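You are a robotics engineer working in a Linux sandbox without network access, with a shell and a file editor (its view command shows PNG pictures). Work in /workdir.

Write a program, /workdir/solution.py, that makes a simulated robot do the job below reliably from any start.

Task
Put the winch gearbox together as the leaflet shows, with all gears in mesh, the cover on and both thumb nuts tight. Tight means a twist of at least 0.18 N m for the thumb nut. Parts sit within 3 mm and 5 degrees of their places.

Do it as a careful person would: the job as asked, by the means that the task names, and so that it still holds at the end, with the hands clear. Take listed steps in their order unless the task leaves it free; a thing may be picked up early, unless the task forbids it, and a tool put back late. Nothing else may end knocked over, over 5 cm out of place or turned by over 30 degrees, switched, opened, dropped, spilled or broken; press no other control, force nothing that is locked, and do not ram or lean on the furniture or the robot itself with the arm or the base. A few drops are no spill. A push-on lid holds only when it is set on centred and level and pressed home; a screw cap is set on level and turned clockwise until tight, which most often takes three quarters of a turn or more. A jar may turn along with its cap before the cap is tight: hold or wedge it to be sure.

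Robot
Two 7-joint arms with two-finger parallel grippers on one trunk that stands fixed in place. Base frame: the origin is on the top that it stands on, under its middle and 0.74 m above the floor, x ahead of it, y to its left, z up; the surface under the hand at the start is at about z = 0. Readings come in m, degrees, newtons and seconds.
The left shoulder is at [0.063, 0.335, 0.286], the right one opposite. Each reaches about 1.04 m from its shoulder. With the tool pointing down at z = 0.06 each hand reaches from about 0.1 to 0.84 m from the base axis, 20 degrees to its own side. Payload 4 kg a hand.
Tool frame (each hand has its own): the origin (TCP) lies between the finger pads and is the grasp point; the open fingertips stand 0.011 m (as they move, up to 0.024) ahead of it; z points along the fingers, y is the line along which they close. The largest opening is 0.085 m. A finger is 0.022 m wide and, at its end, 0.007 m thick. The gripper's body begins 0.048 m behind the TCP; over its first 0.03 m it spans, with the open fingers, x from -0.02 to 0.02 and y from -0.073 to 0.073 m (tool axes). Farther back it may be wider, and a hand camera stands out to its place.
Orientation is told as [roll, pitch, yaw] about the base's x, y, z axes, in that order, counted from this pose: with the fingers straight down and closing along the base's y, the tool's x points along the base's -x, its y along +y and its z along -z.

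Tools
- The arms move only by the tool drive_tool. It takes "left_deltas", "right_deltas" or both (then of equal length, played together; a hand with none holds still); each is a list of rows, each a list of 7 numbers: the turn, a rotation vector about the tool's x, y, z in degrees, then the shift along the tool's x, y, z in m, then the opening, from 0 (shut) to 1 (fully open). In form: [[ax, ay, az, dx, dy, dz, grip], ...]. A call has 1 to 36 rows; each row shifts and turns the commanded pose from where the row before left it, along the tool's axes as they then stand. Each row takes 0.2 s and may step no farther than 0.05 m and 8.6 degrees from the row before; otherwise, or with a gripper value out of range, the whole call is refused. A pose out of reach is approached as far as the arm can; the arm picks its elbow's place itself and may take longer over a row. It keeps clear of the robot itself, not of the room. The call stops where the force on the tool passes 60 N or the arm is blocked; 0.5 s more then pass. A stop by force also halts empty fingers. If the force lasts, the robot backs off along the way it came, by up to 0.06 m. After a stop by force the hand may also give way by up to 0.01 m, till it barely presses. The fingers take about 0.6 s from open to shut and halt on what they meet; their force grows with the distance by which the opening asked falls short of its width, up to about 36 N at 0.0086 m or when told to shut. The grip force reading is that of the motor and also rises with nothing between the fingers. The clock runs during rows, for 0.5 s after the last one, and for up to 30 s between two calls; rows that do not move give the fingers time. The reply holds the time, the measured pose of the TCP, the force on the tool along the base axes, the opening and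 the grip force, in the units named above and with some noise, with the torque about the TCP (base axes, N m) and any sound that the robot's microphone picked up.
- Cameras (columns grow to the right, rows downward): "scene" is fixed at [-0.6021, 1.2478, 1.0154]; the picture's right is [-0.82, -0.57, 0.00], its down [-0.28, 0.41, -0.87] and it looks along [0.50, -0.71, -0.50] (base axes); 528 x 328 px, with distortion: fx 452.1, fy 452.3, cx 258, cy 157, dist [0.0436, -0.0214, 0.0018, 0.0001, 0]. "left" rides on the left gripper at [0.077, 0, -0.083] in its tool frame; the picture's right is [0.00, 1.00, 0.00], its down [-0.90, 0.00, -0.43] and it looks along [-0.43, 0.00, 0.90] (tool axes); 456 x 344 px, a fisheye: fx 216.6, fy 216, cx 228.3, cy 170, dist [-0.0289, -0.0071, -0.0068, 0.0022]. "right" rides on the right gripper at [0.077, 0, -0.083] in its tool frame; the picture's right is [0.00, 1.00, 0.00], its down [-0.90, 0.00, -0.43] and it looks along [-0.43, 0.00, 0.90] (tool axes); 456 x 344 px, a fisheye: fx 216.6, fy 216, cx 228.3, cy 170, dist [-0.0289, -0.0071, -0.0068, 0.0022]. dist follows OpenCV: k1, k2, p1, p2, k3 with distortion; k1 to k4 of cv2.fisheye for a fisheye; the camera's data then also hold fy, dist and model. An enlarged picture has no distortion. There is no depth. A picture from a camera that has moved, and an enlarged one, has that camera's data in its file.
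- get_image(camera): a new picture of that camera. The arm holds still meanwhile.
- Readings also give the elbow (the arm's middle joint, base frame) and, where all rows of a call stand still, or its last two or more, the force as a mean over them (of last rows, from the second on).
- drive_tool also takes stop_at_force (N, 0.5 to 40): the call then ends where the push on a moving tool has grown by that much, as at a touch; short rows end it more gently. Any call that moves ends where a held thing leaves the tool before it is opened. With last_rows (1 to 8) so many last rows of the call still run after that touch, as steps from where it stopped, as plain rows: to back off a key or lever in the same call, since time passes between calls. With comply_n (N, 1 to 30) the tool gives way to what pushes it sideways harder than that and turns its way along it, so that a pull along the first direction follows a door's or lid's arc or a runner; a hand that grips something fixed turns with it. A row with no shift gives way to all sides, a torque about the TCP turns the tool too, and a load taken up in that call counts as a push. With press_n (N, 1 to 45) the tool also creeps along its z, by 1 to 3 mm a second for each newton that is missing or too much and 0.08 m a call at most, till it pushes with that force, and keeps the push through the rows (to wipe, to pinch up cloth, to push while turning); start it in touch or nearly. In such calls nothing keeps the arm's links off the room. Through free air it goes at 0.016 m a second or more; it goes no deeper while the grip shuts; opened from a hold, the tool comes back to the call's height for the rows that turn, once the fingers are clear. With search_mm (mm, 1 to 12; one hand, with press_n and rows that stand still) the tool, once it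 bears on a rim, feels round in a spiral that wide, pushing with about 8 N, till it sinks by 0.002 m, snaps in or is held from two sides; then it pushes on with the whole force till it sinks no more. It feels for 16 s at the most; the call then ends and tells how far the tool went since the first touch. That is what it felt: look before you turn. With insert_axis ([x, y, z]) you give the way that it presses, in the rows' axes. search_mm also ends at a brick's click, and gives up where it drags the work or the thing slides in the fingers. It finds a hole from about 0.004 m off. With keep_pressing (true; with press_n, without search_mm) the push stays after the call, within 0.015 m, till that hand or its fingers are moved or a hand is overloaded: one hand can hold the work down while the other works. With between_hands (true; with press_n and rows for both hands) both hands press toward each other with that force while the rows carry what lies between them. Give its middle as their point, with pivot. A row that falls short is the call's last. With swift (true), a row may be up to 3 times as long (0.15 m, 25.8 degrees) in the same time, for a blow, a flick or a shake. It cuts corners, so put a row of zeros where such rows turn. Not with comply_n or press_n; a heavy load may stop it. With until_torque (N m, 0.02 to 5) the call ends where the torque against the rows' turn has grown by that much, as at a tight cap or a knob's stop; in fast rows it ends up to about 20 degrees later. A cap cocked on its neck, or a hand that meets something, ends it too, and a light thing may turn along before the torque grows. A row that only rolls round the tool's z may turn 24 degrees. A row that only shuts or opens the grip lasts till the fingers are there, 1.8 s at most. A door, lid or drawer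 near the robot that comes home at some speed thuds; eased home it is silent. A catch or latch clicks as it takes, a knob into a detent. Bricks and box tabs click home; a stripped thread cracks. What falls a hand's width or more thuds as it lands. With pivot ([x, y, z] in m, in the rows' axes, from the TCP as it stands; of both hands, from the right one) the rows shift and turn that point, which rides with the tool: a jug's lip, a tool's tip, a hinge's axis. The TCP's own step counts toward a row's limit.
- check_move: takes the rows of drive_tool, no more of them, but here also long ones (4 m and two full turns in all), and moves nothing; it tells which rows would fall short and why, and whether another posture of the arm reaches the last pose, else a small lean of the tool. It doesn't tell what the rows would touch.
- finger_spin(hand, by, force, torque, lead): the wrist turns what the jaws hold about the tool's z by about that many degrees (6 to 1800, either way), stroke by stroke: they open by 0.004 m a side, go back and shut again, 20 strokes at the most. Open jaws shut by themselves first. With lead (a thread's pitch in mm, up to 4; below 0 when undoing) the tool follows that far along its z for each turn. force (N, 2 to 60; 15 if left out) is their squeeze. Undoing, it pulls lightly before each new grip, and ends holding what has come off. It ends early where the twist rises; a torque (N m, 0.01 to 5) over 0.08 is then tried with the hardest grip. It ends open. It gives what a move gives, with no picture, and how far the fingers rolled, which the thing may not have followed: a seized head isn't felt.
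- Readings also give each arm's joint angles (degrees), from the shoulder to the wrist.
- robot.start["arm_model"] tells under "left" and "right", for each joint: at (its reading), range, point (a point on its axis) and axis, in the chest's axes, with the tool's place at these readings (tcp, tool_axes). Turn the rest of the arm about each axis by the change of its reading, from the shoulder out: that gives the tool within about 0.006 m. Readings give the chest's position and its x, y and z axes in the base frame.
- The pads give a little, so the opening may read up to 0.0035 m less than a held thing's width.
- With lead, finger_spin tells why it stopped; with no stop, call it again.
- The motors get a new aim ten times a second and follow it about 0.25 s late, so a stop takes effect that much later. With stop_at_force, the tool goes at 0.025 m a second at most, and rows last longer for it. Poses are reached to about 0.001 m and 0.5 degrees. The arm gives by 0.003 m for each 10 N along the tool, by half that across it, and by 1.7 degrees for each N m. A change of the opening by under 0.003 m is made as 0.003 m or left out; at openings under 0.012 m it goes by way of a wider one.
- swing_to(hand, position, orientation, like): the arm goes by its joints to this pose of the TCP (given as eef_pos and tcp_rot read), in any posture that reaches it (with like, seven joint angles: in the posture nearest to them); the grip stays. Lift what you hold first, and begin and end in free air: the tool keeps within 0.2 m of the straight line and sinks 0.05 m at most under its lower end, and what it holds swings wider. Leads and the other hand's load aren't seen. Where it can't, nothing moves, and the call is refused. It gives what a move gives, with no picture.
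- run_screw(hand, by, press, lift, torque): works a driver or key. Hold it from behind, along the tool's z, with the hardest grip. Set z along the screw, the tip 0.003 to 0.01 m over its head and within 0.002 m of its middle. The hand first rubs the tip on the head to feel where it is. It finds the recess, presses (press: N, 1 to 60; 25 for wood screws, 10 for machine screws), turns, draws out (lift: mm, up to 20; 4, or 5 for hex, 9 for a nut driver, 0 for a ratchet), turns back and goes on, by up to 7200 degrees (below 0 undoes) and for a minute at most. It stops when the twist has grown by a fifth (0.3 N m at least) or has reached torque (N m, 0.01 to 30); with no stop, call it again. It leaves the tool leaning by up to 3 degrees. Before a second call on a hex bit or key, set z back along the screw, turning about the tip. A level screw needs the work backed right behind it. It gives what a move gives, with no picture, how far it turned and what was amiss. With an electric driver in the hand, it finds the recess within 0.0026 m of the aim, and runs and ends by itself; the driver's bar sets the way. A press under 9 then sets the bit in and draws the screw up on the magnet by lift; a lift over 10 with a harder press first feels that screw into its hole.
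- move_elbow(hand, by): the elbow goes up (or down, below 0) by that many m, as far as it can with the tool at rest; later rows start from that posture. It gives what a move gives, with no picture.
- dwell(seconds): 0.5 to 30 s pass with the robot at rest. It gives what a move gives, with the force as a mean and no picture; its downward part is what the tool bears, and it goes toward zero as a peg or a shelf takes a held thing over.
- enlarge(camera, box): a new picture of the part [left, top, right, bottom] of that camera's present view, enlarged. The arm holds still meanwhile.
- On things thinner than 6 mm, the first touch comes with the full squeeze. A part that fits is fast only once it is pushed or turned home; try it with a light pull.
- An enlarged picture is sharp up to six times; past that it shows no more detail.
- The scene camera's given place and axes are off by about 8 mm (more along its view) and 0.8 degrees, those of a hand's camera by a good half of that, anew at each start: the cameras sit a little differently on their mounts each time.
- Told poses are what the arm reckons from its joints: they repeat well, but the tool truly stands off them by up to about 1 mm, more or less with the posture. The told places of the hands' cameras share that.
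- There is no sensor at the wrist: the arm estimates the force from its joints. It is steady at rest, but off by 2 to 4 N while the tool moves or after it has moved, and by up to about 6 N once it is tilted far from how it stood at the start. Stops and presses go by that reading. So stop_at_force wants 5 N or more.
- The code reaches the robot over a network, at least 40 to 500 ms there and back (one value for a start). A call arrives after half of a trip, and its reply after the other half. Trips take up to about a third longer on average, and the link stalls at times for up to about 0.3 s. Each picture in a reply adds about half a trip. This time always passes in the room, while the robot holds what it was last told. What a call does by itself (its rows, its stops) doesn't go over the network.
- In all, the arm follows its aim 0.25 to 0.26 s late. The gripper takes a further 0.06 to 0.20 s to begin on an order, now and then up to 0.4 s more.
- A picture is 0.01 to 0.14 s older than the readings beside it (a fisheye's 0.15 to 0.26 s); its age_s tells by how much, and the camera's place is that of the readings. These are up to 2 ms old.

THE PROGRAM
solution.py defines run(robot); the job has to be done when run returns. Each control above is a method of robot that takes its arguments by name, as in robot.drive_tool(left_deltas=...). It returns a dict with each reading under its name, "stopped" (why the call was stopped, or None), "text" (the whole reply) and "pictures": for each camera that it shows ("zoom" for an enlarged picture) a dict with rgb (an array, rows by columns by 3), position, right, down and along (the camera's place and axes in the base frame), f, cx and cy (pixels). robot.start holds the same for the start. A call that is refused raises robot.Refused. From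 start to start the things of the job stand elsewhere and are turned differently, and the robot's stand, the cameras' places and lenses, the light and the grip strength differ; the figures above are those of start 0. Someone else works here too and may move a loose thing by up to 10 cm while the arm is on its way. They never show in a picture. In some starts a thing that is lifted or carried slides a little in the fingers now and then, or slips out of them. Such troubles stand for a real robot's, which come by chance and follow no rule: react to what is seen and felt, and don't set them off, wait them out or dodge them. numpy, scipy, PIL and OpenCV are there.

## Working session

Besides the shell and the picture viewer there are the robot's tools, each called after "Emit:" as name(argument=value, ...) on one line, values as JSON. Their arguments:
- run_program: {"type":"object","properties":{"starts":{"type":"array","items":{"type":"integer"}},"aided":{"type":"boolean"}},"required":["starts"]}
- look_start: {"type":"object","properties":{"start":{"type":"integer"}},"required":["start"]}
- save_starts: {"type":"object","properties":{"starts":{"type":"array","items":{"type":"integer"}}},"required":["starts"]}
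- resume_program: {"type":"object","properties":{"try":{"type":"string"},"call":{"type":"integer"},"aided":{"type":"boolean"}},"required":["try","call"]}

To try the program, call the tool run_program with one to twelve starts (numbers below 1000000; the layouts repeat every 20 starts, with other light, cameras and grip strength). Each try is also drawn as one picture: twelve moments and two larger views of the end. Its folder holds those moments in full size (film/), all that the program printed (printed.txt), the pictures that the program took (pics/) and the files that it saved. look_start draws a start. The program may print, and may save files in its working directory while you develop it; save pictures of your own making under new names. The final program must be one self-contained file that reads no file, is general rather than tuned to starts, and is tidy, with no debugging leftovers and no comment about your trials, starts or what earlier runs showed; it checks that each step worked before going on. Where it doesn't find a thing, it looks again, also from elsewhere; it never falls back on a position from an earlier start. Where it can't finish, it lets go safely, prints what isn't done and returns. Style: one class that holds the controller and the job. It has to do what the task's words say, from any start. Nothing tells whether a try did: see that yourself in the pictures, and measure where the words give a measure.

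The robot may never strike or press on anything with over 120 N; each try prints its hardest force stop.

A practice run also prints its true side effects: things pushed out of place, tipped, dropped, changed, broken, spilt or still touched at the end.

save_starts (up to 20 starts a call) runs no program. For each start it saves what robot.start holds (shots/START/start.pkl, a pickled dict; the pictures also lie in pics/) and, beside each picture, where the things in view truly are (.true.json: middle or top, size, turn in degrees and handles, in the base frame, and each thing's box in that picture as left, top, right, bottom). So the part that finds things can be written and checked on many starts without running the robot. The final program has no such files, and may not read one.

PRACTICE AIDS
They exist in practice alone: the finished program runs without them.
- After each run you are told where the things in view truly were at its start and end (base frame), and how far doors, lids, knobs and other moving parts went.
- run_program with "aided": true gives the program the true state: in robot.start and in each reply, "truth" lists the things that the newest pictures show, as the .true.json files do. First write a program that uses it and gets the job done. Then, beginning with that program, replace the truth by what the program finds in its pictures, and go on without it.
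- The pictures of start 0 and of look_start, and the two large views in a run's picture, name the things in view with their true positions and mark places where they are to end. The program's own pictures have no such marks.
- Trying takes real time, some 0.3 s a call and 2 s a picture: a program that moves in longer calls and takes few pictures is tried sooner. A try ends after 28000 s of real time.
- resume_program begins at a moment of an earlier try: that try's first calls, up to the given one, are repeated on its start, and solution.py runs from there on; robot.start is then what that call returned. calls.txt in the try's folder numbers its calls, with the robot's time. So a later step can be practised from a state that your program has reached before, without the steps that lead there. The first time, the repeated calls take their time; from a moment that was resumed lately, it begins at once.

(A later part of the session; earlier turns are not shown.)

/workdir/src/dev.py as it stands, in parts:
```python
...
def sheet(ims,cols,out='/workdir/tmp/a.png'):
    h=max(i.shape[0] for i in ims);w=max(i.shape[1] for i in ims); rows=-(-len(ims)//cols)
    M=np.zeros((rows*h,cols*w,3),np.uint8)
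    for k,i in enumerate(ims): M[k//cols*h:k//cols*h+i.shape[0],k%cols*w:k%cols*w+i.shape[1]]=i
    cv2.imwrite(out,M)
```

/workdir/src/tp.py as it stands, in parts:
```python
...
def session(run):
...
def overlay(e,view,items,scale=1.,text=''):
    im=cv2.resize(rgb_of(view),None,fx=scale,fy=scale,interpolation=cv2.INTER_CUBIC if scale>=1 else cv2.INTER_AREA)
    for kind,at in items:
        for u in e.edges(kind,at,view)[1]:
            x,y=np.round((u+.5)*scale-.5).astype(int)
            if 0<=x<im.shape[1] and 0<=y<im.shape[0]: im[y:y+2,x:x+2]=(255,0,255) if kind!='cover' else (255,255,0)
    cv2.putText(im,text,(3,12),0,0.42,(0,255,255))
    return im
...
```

```bash
cd /workdir/runs; f=021_start65/log.txt; awk '$1>=322 && $1<=331' $f | grep -v "best list_large\|best examine [sn]\|loose [cns]\|> choose\|find_case\|> let_go" | cut -c1-4,17-190; cd ../src; cat > w3.py <<'E'
from tp import *
e,C,view=session('021_start65')
print([(n,C[n][0][:3]) for n in range(322,337)])
ims=[]
for n in (278,280,324,326,333,336):
    if C[n][0]!='enlarge': continue
    v=view(n); ims.append(overlay(e,v,[],1.0,'%d'%n)); print(n,[t for t in v.truth if t['name']=='planet gear'])
sheet(ims,3)
E
python3 w3.py | cut -c1-400
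```

```text
 322  > examine left planet[0.3096 0.3682 0.0016 h10.9 t25.1] s0.21
 326   best examine planet [0.3198 0.3582 0.0182 h-1.7 t2.5] s0.14 TRUE d[8.3, 4.4, 11.7] dyaw -5.7 tilt 116
 326   best examine planet [0.3124 0.3564 0.0199 h8.8 t63.4] s0.53 TRUE d[0.4, -9.7, 5.9] dyaw 4.8 tilt 116
 326   best examine planet [0.3118 0.3433 0.0246 h6.7 t110.1] s0.38 TRUE d[0.7, 1.9, -0.1] dyaw 2.7 tilt 116
 326  < examine True
 326  > pick_up left planet[0.3124 0.3564 0.0199 h8.8 t63.4] s0.53
 327   < choose opt c4.5 [0.3110 0.3396 0.0380 az-83.7 t34.0]
 329   best pick_up planet [0.3127 0.3553 0.0200 h8.2 t63.4] s0.54 TRUE d[0.6, -10.8, 6.0] dyaw 4.2 tilt 116
 330   - drive_ l 14 {'stop_at_force': 8} [0.3112, 0.3395, 0.0376] F [1.1, -1.3, -2.2] gap 0.0555 0.0  
 331   - drive_ l 1  [0.3113, 0.3394, 0.0377] F [1.8, -1.3, -1.7] gap 0.0413 39.6  
[(322, 'dri'), (323, 'dri'), (324, 'enl'), (325, 'dri'), (326, 'enl'), (327, 'che'), (328, 'dri'), (329, 'enl'), (330, 'dri'), (331, 'dri'), (332, 'dri'), (333, 'enl'), (334, 'che'), (335, 'dri'), (336, 'enl')]
278 [{'name': 'planet gear', 'centre': [0.325, -0.021, 0.054], 'size': [0.041, 0.041, 0.027], 'yaw': 171.0, 'tilt': 0, 'foot_top_z': [0.04, 0.067]}, {'name': 'planet gear', 'centre': [0.312, 0.354, 0.02], 'size': [0.041, 0.041, 0.027], 'yaw': 4.0, 'tilt': 116, 'foot_top_z': [-0.007, 0.047]}, {'name': 'planet gear', 'centre': [0.376, -0.05, 0.054], 'size': [0.041, 0.041, 0.027], 'yaw': -23.0, 'tilt
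280 [{'name': 'planet gear', 'centre': [0.325, -0.021, 0.054], 'size': [0.041, 0.041, 0.027], 'yaw': 171.0, 'tilt': 0, 'foot_top_z': [0.04, 0.067]}, {'name': 'planet gear', 'centre': [0.312, 0.354, 0.02], 'size': [0.041, 0.041, 0.027], 'yaw': 4.0, 'tilt': 116, 'foot_top_z': [-0.007, 0.047]}, {'name': 'planet gear', 'centre': [0.376, -0.05, 0.054], 'size': [0.041, 0.041, 0.027], 'yaw': -23.0, 'tilt
324 [{'name': 'planet gear', 'centre': [0.325, -0.021, 0.054], 'size': [0.041, 0.041, 0.027], 'yaw': 171.0, 'tilt': 0, 'foot_top_z': [0.04, 0.067]}, {'name': 'planet gear', 'centre': [0.312, 0.354, 0.02], 'size': [0.041, 0.041, 0.027], 'yaw': 4.0, 'tilt': 116, 'foot_top_z': [-0.007, 0.047]}, {'name': 'planet gear', 'centre': [0.376, -0.05, 0.054], 'size': [0.041, 0.041, 0.027], 'yaw': -23.0, 'tilt
326 [{'name': 'planet gear', 'centre': [0.325, -0.021, 0.054], 'size': [0.041, 0.041, 0.027], 'yaw': 171.0, 'tilt': 0, 'foot_top_z': [0.04, 0.067]}, {'name': 'planet gear', 'centre': [0.312, 0.354, 0.02], 'size': [0.041, 0.041, 0.027], 'yaw': 4.0, 'tilt': 116, 'foot_top_z': [-0.007, 0.047]}, {'name': 'planet gear', 'centre': [0.376, -0.05, 0.054], 'size': [0.041, 0.041, 0.027], 'yaw': -23.0, 'tilt
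333 [{'name': 'planet gear', 'centre': [0.325, -0.021, 0.054], 'size': [0.041, 0.041, 0.027], 'yaw': 171.0, 'tilt': 0, 'foot_top_z': [0.04, 0.067]}, {'name': 'planet gear', 'centre': [0.311, 0.354, 0.132], 'size': [0.041, 0.041, 0.027], 'yaw': 4.0, 'tilt': 117, 'foot_top_z': [0.105, 0.159]}, {'name': 'planet gear', 'centre': [0.376, -0.05, 0.054], 'size': [0.041, 0.041, 0.027], 'yaw': -23.0, 'tilt
336 [{'name': 'planet gear', 'centre': [0.325, -0.021, 0.054], 'size': [0.041, 0.041, 0.027], 'yaw': 171.0, 'tilt': 0, 'foot_top_z': [0.04, 0.067]}, {'name': 'planet gear', 'centre': [0.395, 0.209, 0.053], 'size': [0.041, 0.041, 0.027], 'yaw': 120.0, 'tilt': 180, 'foot_top_z': [0.039, 0.067]}, {'name': 'planet gear', 'centre': [0.376, -0.05, 0.054], 'size': [0.041, 0.041, 0.027], 'yaw': -23.0, 'ti
```

View /workdir/tmp/a.png

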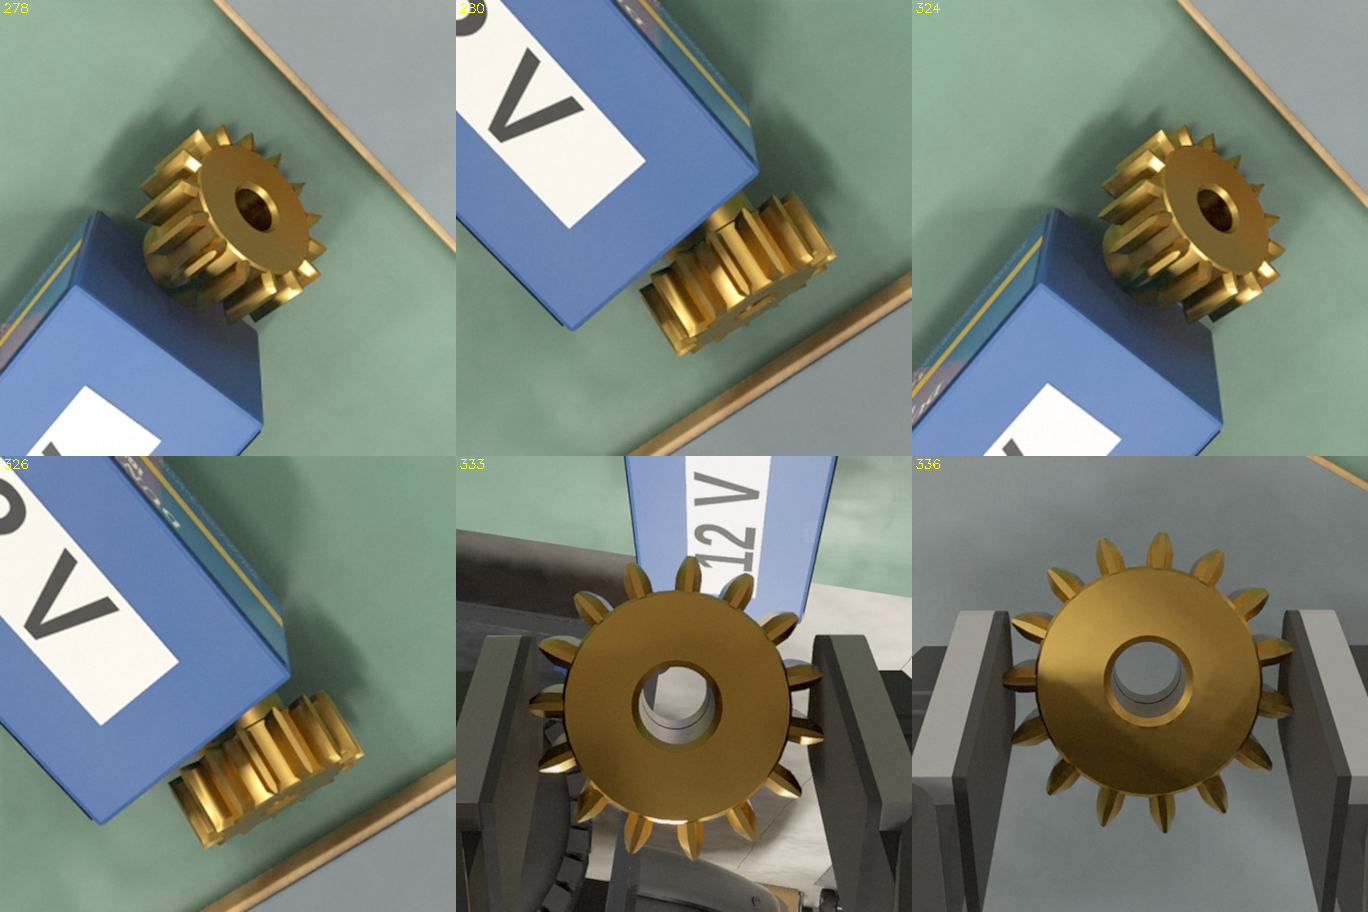

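```bash
cd /workdir; ls; ls src; wc -l src/main.py; sed -n 1,430p src/main.py
```

```text
data
pics
runs
shots
solution.py
src
start0
tmp
tools
dev.py
e1.py
e2.py
e3.py
ed.py
harness.py
main.py
main_v1.py
main_v2.py
mk.sh
off.py
rp.py
t1.py
t2.py
t3.py
t4.py
t5.py
t6.py
t7.py
t8.py
t9.py
tp.py
u1.py
u2.py
u3.py
u4.py
u5.py
u6.py
u7.py
v1.py
v2.py
v3.py
v4.py
v5.py
v6.py
v7.py
vis0.py
vis1.py
w1.py
w2.py
w3.py
x1.py
1292 src/main.py
"""Puts the winch gearbox together with both arms, guided by the hand cameras.

Each part is known by its edges, which are fitted to enlarged pictures: on the
bench, in the hand and in the case. Poses are 4 x 4 matrices in the base frame.
Lengths are in metres and angles in radians; only the shapes are drawn up in mm.
"""
import heapq
from contextlib import suppress
from itertools import product
from types import SimpleNamespace as Record

import cv2
import numpy as np

MM = 1e-3
DEG = np.pi / 180
UP = np.array([0.0, 0.0, 1.0])
FLIP = np.diag([1.0, -1.0, -1.0, 1.0])
SIDE = {'left': 1, 'right': -1}
OTHER = {'left': 'right', 'right': 'left'}
OPENING = 0.085     # of the fingers, at the most
TIP = 0.023         # from the TCP to the fingertips
WRIST = 0.31        # from the TCP back to the wrist
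BOARD = 0.012       # the top of the board
LEAD = 0.001        # of the studs' thread
CARRY = 0.15        # the lowest TCP height for crossing the bench
POSTURE = [-13, 4, 25, 98, 0, 78, 38]   # the joint angles of a parked arm
SMALL = ('planet', 'sun', 'nut')
TILTS = (0, 14, 28, 42, 56, 72, 90, 108, 126, 144, 162, 180)
# A slack tells how far a fit may shift and turn a shape, along and about x, y and z.
LEVEL = [4 * MM, 4 * MM, 0, 0, 0, 5 * DEG]


def pose(place=(0, 0, 0), turn=(0, 0, 0)):
    """A pose from a position and a rotation matrix or vector."""
    out = np.eye(4)
    out[:3, :3] = turn if np.ndim(turn) == 2 else cv2.Rodrigues(np.array(turn, float))[0]
    out[:3, 3] = place
    return out


def spin(angle):
    return pose(turn=UP * angle)


def carry(frame, points):
    return np.asarray(points) @ frame[:3, :3].T + frame[:3, 3]


def local(frame, points):
    return (np.asarray(points) - frame[:3, 3]) @ frame[:3, :3]


def unit(vectors):
    return vectors / (np.linalg.norm(vectors, axis=-1, keepdims=True) + 1e-12)


def polar(radius, angle, z=0.0):
    return np.stack(np.broadcast_arrays(radius * np.cos(angle), radius * np.sin(angle), z), -1)


def around(count):
    return np.arange(count) * 2 * np.pi / count


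def wrap(angle, period=2 * np.pi):
    return (angle + period / 2) % period - period / 2


def lean(frame):
    """The level rotation vector that takes the vertical to the frame's z."""
    x, y, z = frame[:3, 2]
    return unit(np.array([-y, x, 0.0])) * np.arccos(np.clip(z, -1, 1))


def tilt(frame):
    return np.arccos(np.clip(frame[..., 2, 2], -1, 1))


def heading(frame):
    """Where the frame's x points once its z is set upright."""
    return np.arctan2(frame[..., 1, 0] - frame[..., 0, 1], frame[..., 0, 0] + frame[..., 1, 1])


def pointing_down(place, azimuth, leaning=(0, 0, 0)):
    """A tool pose with its camera on the side of that azimuth."""
    return pose(place, leaning) @ spin(azimuth) @ FLIP


def doubled(normals):
    """Directions at twice their angle, so that an edge counts with either sign."""
    x, y = normals.T
    return np.stack([x * x - y * y, 2 * x * y], 1).astype(np.float32)


def sample(image, pixels):
    return cv2.remap(image, pixels.astype(np.float32), None, cv2.INTER_LINEAR)


def disc(radius):
    return cv2.getStructuringElement(cv2.MORPH_ELLIPSE, (2 * round(radius) + 1,) * 2)


def draw_shape(step, solids, circles, lines=(), walls=(), grips=(), slab=None, teeth=0, phases=1):
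    """A shape from its measures in mm, with the origin under its middle.

    Solids are upright tubes (x, y, inner radius, outer radius, bottom, top), and walls
    names those whose outline shows. Circles are (x, y, radius, z). A grip is (distance
    from the axis, width, bottom, top); the first one is the grip for fitting the part.
    A slab is a plate (half length, half width, top).
    """
    points, tangents, lines = [], [], list(lines)
    if slab:
        corners = np.array(slab) * [[1, 1, 1], [-1, 1, 1], [-1, -1, 1], [1, -1, 1]]
        lines += zip(corners, np.roll(corners, 1, 0))
    for x, y, radius, z in circles:
        angles = around(max(12, int(2 * np.pi * radius / step)))
        points.append(polar(radius, angles, z) + [x, y, 0])
        tangents.append(polar(1, angles + np.pi / 2))
    for start, end in np.array(lines, float):
        count = max(2, round(np.linalg.norm(end - start) / step))
        points.append(start + np.outer((np.arange(count) + 0.5) / count, end - start))
        tangents.append(np.tile(unit(end - start), (count, 1)))
    points, solids = np.vstack(points) * MM, np.reshape(solids, (-1, 6)) * MM
    return Record(points=points, tangents=np.vstack(tangents), step=step * MM, solids=solids,
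                  walls=solids[list(walls)], grips=np.array(grips) * MM, teeth=teeth, phases=phases,
                  slab=slab and np.array(slab) * MM, middle=UP * points[:, 2].max() / 2,
                  radius=np.linalg.norm(points[:, :2], axis=1).max())


def draw_flanks(teeth, r0, w0, r1, w1, z):
    return [(polar(r0, a, z) + polar(side * w0, a + np.pi / 2),
             polar(r1, a, z) + polar(side * w1, a + np.pi / 2))
            for a in around(teeth) for side in (-1, 1)]


def draw_chamfer(radius, z, inward, down):
    """The two circles of a broken corner."""
    return [(0, 0, radius - inward, z), (0, 0, radius, z - down)]


def draw_gear(teeth, hub, root, tip):
    tips = [polar(tip, a, np.array([2.3, 13.7])) + polar(side * 0.68, a + np.pi / 2)
            for a in around(teeth) for side in (-1, 1)]
    return draw_shape(
        1.2, [(0, 0, 5.2, hub, 16, 27), (0, 0, 5.2, root, 0, 16), (0, 0, 5.2, tip - 1, 1, 15)],
        [*draw_chamfer(hub, 27, 0.55, 0.55), *draw_chamfer(5.3, 27, -0.55, 0.55), (0, 0, hub, 16),
         *draw_chamfer(root, 16, 0.55, 0.55), *draw_chamfer(root, 0, 0.55, -0.55), (0, 0, 5.85, 0)],
        tips + draw_flanks(teeth, root, 0.45, tip - 0.4, 0.45, 16)
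        + draw_flanks(teeth, root + 0.3, 1.7, tip - 0.3, 0.68, 1.3),
        walls=[0], grips=[(0, 2 * hub, 16, 27), (0, 2 * tip - 1, 0, 16)], teeth=teeth, phases=4)


PINS = [*polar(33.75, around(3))[:, :2], (0, 0)]
STUDS = [(0, 77.5), (0, -77.5)]


def draw_shapes():
    ears = (77.5, -77.5)
    return {
        'planet': draw_gear(15, 11, 15.9, 20.9),
        'sun': draw_gear(12, 9.4, 12.2, 17.25),
        'nut': draw_shape(
            1.0, [(0, 0, 3.3, 14, 5.5, 15), (0, 0, 3.3, 7, 0, 5.5)],
            [*draw_chamfer(13.5, 15, 0.5, 0.5), *draw_chamfer(3.4, 15, -0.6, 0.5), (0, 0, 14, 6),
             (0, 0, 6.9, 0.1), (0, 0, 3.7, 0.1), (0, 0, 7, 5)],
            walls=[0, 1], grips=[(0, 27.2, 4, 15)]),
        'ring': draw_shape(
            2.0, [(0, 0, 50.5, 61.75, 0, 16)],
            [(0, 0, 61.5, 15.8), (0, 0, 55.8, 15.8), (0, 0, 61.5, 0.2)],
            draw_flanks(42, 50.3, 0.35, 55.3, 0.7, 16), walls=[0],
            grips=[(56, 11.5, -1, 16), (-56, 11.5, -1, 16)], teeth=42, phases=4),
        'cover': draw_shape(
            2.0, [(0, 0, 0, 22, 18, 34), (0, 0, 0, 62, 0, 18)] + [(x, 0, 3.8, 10.4, 13, 18.5) for x in ears],
            [(0, 0, 21.8, 33.8), (0, 0, 22, 18), (0, 0, 61.8, 17.8), (0, 0, 61.8, 0.2)]
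            + [(x, 0, *circle) for x in ears for circle in ((3.8, 17.5), (4.8, 18.5), (10.4, 18.5))],
            [((side * 62, y, 18), (side * 72, y, 18)) for side in (1, -1) for y in (9.5, -9.5)],
            walls=[0, 1], grips=[(0, 44, 18, 34)], teeth=2, phases=45),
        'case': draw_shape(
            2.5, [(0, 0, 0, 68, 12, 28), (0, 0, 62.2, 68, 28, 33.7)]
            + [(*pin, 0, 4.85, 28, 53.7) for pin in PINS]
            + [(*stud, 0, *rest) for stud in STUDS for rest in ((8.05, 12, 58), (2.9, 58, 77))],
            [(0, 0, 68.2, 33.5), (0, 0, 64, 33.3), (0, 0, 62.4, 28.2)]
            + [(*pin, 3.5, 53.7) for pin in PINS] + [(*stud, 8, 58) for stud in STUDS],
            walls=range(2, 10), slab=(80, 100, 12), teeth=1, phases=90),
        'board': draw_shape(5.0, [], [], slab=(135, 370, 12)),
    }


def draw_seat(name, kind, place, z, entry, hover=5, fall=0):
    """A part's place in the case, with its bottom at z.

    The part may first touch at the entry height and is lined up so far (hover) over that.
    Where the fingers cannot follow it all the way, it slides down the rest (fall).
    """
    return Record(name=name, kind=kind, place=np.array([*place, z]) * MM, entry=(entry - z) * MM,
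                  hover=(entry + hover - z) * MM, fall=fall * MM, at=None)


def loose_part(kind, at, score, sure=False, atop=False):
    """A part that is yet to be fitted: sure once seen from close by, atop if it lies on another."""
    return Record(kind=kind, at=at, score=score, sure=sure, atop=atop)


class GearboxFitter:
    """The controller of both arms and the job that it does."""

    def __init__(self, robot):
        self.robot = robot
        self.now = robot.start
        self.shapes = draw_shapes()
        self.seats = ([draw_seat('ring gear', 'ring', (0, 0), 28, 34, fall=4.5)]
                      + [draw_seat(f'planet gear {k + 1}', 'planet', PINS[k], 28, 54) for k in range(3)]
                      + [draw_seat('sun gear', 'sun', (0, 0), 28, 54), draw_seat('cover', 'cover', (0, 0), 45, 64)]
                      + [draw_seat(f'thumb nut {k + 1}', 'nut', STUDS[k], 69.5, 77, hover=20) for k in range(2)])
        self.lens = robot.start['pictures']
        self.fixing = {hand: np.linalg.inv(self.tool(hand)) @ self.told(self.lens[hand]) for hand in SIDE}
        self.mount = {hand: np.eye(4) for hand in SIDE}
        self.shoulder = {hand: np.add(robot.start['arm_model'][hand]['point'][1], robot.start['chest position'])
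                         for hand in SIDE}
        self.grip = {hand: 1.0 for hand in SIDE}
        self.grid = np.stack(np.meshgrid(np.arange(200), np.arange(-230, 230), [0], indexing='ij'), -1)[:, :, 0] * 3 * MM
        self.room = np.ones(self.grid.shape[:2], np.float32)
        self.case = self.board = self.bare = self.hold = None
        self.loose = []
        self.surveys = 0

    # ---------------------------------------------------------------- the job

    def work(self):
        todo = list(self.seats)
        try:
            self.prepare()
            while todo:
                self.fit_in(todo[0])
                if todo[0].kind == 'nut':
                    self.tighten(todo[0])
                todo.pop(0)
        except (RuntimeError, self.robot.Refused) as trouble:
            print(f'Stopped: {trouble}. Not done: {", ".join(seat.name for seat in todo)}.')
        self.clear_hands()

    def prepare(self):
        """Find the case, learn from it how each camera sits, and take stock."""
        for hand in SIDE:
            self.unwind(hand)
        for _ in range(3):
            views = self.overviews()
            if self.find_case(views) and all(self.calibrate(hand) for hand in SIDE) and self.find_board(views):
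                self.take_stock(views)
                return
            self.case = None
        raise RuntimeError('the gear case on its board was not found')

    def fit_in(self, seat):
        """Bring a part to its seat, and see that it sits there."""
        misses = dict.fromkeys(SIDE, 0)
        for _ in range(12):
            hand, part = self.find_part(seat, misses)
            if np.linalg.norm(local(self.case, part.at[:3, 3]) - seat.place) < 4 * MM and self.seated(hand, seat):
                self.forget(part)
                return
            if not self.pick_up(hand, part):
                misses[hand] += 1
                continue
            if self.held_square():
                misses[hand] += 1
                self.insert(seat)
            if self.hold:
                self.set_down()
            elif self.seated(hand, seat):
                return
            else:
                self.survey()
        raise RuntimeError(f'the {seat.name} could not be put in')

    def find_part(self, seat, misses):
        """A loose part for the seat, seen from close by, and the hand that is to take it."""
        for tries in range(4):
            while part := self.next_part(seat.kind):
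                hand = min(SIDE, key=lambda hand: self.effort(hand, part, seat) + 2 * misses[hand])
                self.use(hand)
                found = self.examine(hand, part)
                if found and part.kind == seat.kind:
                    return hand, part
                if not found and not tries and part.score > 0.45:
                    break
            self.survey()
        raise RuntimeError(f'no {seat.name} was found')

    def next_part(self, kind):
        """The likeliest loose part of that kind; what lies on the case has to come off first."""
        likely = [part for part in self.loose
                  if part.kind == kind or ({kind, part.kind} == {'sun', 'nut'} and not part.sure)]
        return max(likely, default=None, key=lambda part: part.score + part.sure + 2 * part.atop
                   if part.kind == kind else 0.4 * min(part.score, 1.1 - part.score))

    def pick_up(self, hand, part):
        shape = self.shapes[part.kind]
        grasp = self.choose(hand, self.grasps(part), part)
        if not grasp:
            return False
        self.grip[hand] = grasp.gap / OPENING
        if not self.travel(hand, grasp.tool @ pose(-0.045 * UP)):
            return False
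        view = self.look(hand, carry(part.at, shape.middle), shape.radius + 0.015)
        at, score = self.best(part.kind, [part.at], [view], 5 * MM, [3 * MM] * 2 + [0.3 * MM, 0, 0, 2 * DEG])
        if score < 0.4:
            self.survey()
            return False
        tool = pose(carry(at, shape.middle) - carry(part.at, shape.middle)) @ grasp.tool
        self.move(hand, tool @ pose(0.7 * MM * UP), stride=4 * MM, stop_at_force=8)
        if np.linalg.norm(self.tool(hand)[:3, 3] - tool[:3, 3]) < 3 * MM:
            self.fingers(hand, 0)
            self.hold = Record(hand=hand, kind=part.kind, grip=grasp.grip, at=np.linalg.inv(self.tool(hand)) @ at)
        if not self.holding():
            self.let_go(hand, grasp.gap)
            return False
        self.forget(part)
        self.rise(hand)
        if not self.in_hand():
            self.survey()
        return bool(self.hold)

    def insert(self, seat):
        """Lower the held part into its seat and let go; keep hold of it if it will not go in."""
        hand, gap = self.hold.hand, self.hold.grip[1] + 7 * MM
        plan = self.choose(hand, [Record(cost=0, gap=gap, tool=self.setting(seat, azimuth, 2.5 * seat.fall),
                                         azimuth=azimuth) for azimuth in around(36)])
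        if not plan or not self.come_over(seat, plan.azimuth):
            return
        twist, nudges = 0.0, 0
        for _ in range(6):
            if not self.line_up(seat, plan.azimuth, twist):
                break
            nudge = pose(polar(MM * (nudges > 1), nudges * 2.4))
            over, goal = (nudge @ self.setting(seat, plan.azimuth, height, twist)
                          for height in (seat.entry + 3 * MM, seat.fall - 1.5 * MM))
            self.move(hand, over, goal, stride=2.5 * MM, stop_at_force=10)
            short = self.tool(hand)[2, 3] - goal[2, 3] - 1.5 * MM
            if short < max(0.4 * seat.entry, 3.5 * MM) or not self.holding():
                self.let_go(hand, gap)
                return
            if seat.kind in ('planet', 'sun') and short < 0.02:
                twist += 0.3 * 2 * np.pi / self.shapes[seat.kind].teeth
            else:
                nudges += 1
            self.move(hand, pose((seat.hover - seat.fall - short) * UP) @ self.tool(hand), stride=5 * MM)
        self.rise(hand)

    def come_over(self, seat, azimuth):
        """Carry the held part over its seat, and look for the case anew if it has been moved."""
        hand = self.hold.hand
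        for _ in range(4):
            self.use(hand)
            height = max(0.088 - seat.place[2], seat.hover)
            arrived = self.travel(hand, self.setting(seat, azimuth, height))
            if not (self.in_hand() and self.held_square()):
                return False
            if arrived and self.check_case(hand, seat, 0.02):
                goal = self.setting(seat, azimuth, height)
                if np.linalg.norm(goal[:3, 3] - self.tool(hand)[:3, 3]) > 4 * MM:
                    self.move(hand, goal)
                return True
            if arrived:
                self.use(OTHER[hand])
                self.find_case([self.overview(OTHER[hand], self.case[1, 3])])
        self.use(hand)
        return False

    def line_up(self, seat, azimuth, twist):
        """Hold the part just over its seat, by the pictures of both; whether they still show both."""
        hand = self.hold.hand
        for _ in range(3):
            self.move(hand, self.setting(seat, azimuth, seat.hover, twist), stride=0.01)
            if not (self.in_hand() and self.held_square() and self.check_case(hand, seat, 5 * MM)):
                return False
            if np.linalg.norm((self.setting(seat, azimuth, 0, twist) - self.tool(hand))[:2, 3]) < 1.5 * MM:
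                break
        return True

    def setting(self, seat, azimuth, height=0.0, twist=0.0):
        """The tool pose near that azimuth that holds the part in mesh, so high over its seat."""
        wanted = azimuth - heading(self.case) + heading(FLIP @ self.hold.at)
        if seat.kind in ('planet', 'sun', 'cover'):
            wanted += wrap(self.mesh(seat) + twist - wanted, 2 * np.pi / self.shapes[seat.kind].teeth)
        return self.case @ pose(seat.place + height * UP, wanted * UP) @ np.linalg.inv(self.hold.at)

    def mesh(self, seat):
        """The turn in the case at which a gear's teeth, or the cover's ears, go in."""
        if seat.kind == 'cover':
            return np.pi / 2
        teeth, phases = self.shapes[seat.kind].teeth, []
        for mate in self.seats[:1] if seat.kind == 'planet' else self.seats[1:4]:
            pin = (seat if seat.kind == 'planet' else mate).place
            toward = np.arctan2(pin[1], pin[0])
            if seat.kind == 'planet':
                passed = (toward - heading(mate.at)) * self.shapes['ring'].teeth
            else:
                passed = (heading(mate.at) - toward - np.pi) * self.shapes['planet'].teeth
            phases.append(toward * teeth - passed - np.pi)
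        return np.angle(np.exp(1j * np.array(phases)).sum()) / teeth

    def seated(self, hand, seat):
        """Look whether a part sits in its seat, and note how the gears stand now."""
        at = self.inspect(hand, seat)
        if at is None:
            return False
        seat.at = pose(seat.place, heading(at) * UP)
        case, shape = self.shapes['case'], self.shapes[seat.kind]
        if seat.kind == 'cover':
            seat.at = pose(seat.place, np.pi / 2 * UP)
            case.points = np.vstack([case.points, carry(seat.at, shape.points)])
            case.tangents = np.vstack([case.tangents, shape.tangents @ seat.at[:3, :3].T])
        if seat.kind != 'nut':
            solids = shape.solids.copy()
            solids[:, :2] = carry(seat.at, solids[:, :3] * [1, 1, 0])[:, :2]
            solids[:, 4:] += seat.place[2]
            case.solids = np.vstack([case.solids, solids])
        if seat.kind == 'planet':
            view = self.look(hand, carry(self.case, 0.044 * UP), 0.068)
            view.blockers.append((self.case, self.shapes['case'].solids))
            for gear in self.seats[:self.seats.index(seat)]:
                guesses = self.turned(gear.kind, self.case @ gear.at)
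                at, _ = self.best(gear.kind, guesses, [view], 0, [0.5 * MM] * 2 + [0, 0, 0, 5 * DEG])
                gear.at = pose(gear.place, (heading(at) - heading(self.case)) * UP)
        return True

    def inspect(self, hand, seat):
        """The pose in the case of a part that sits in its seat, seen from up to three sides."""
```

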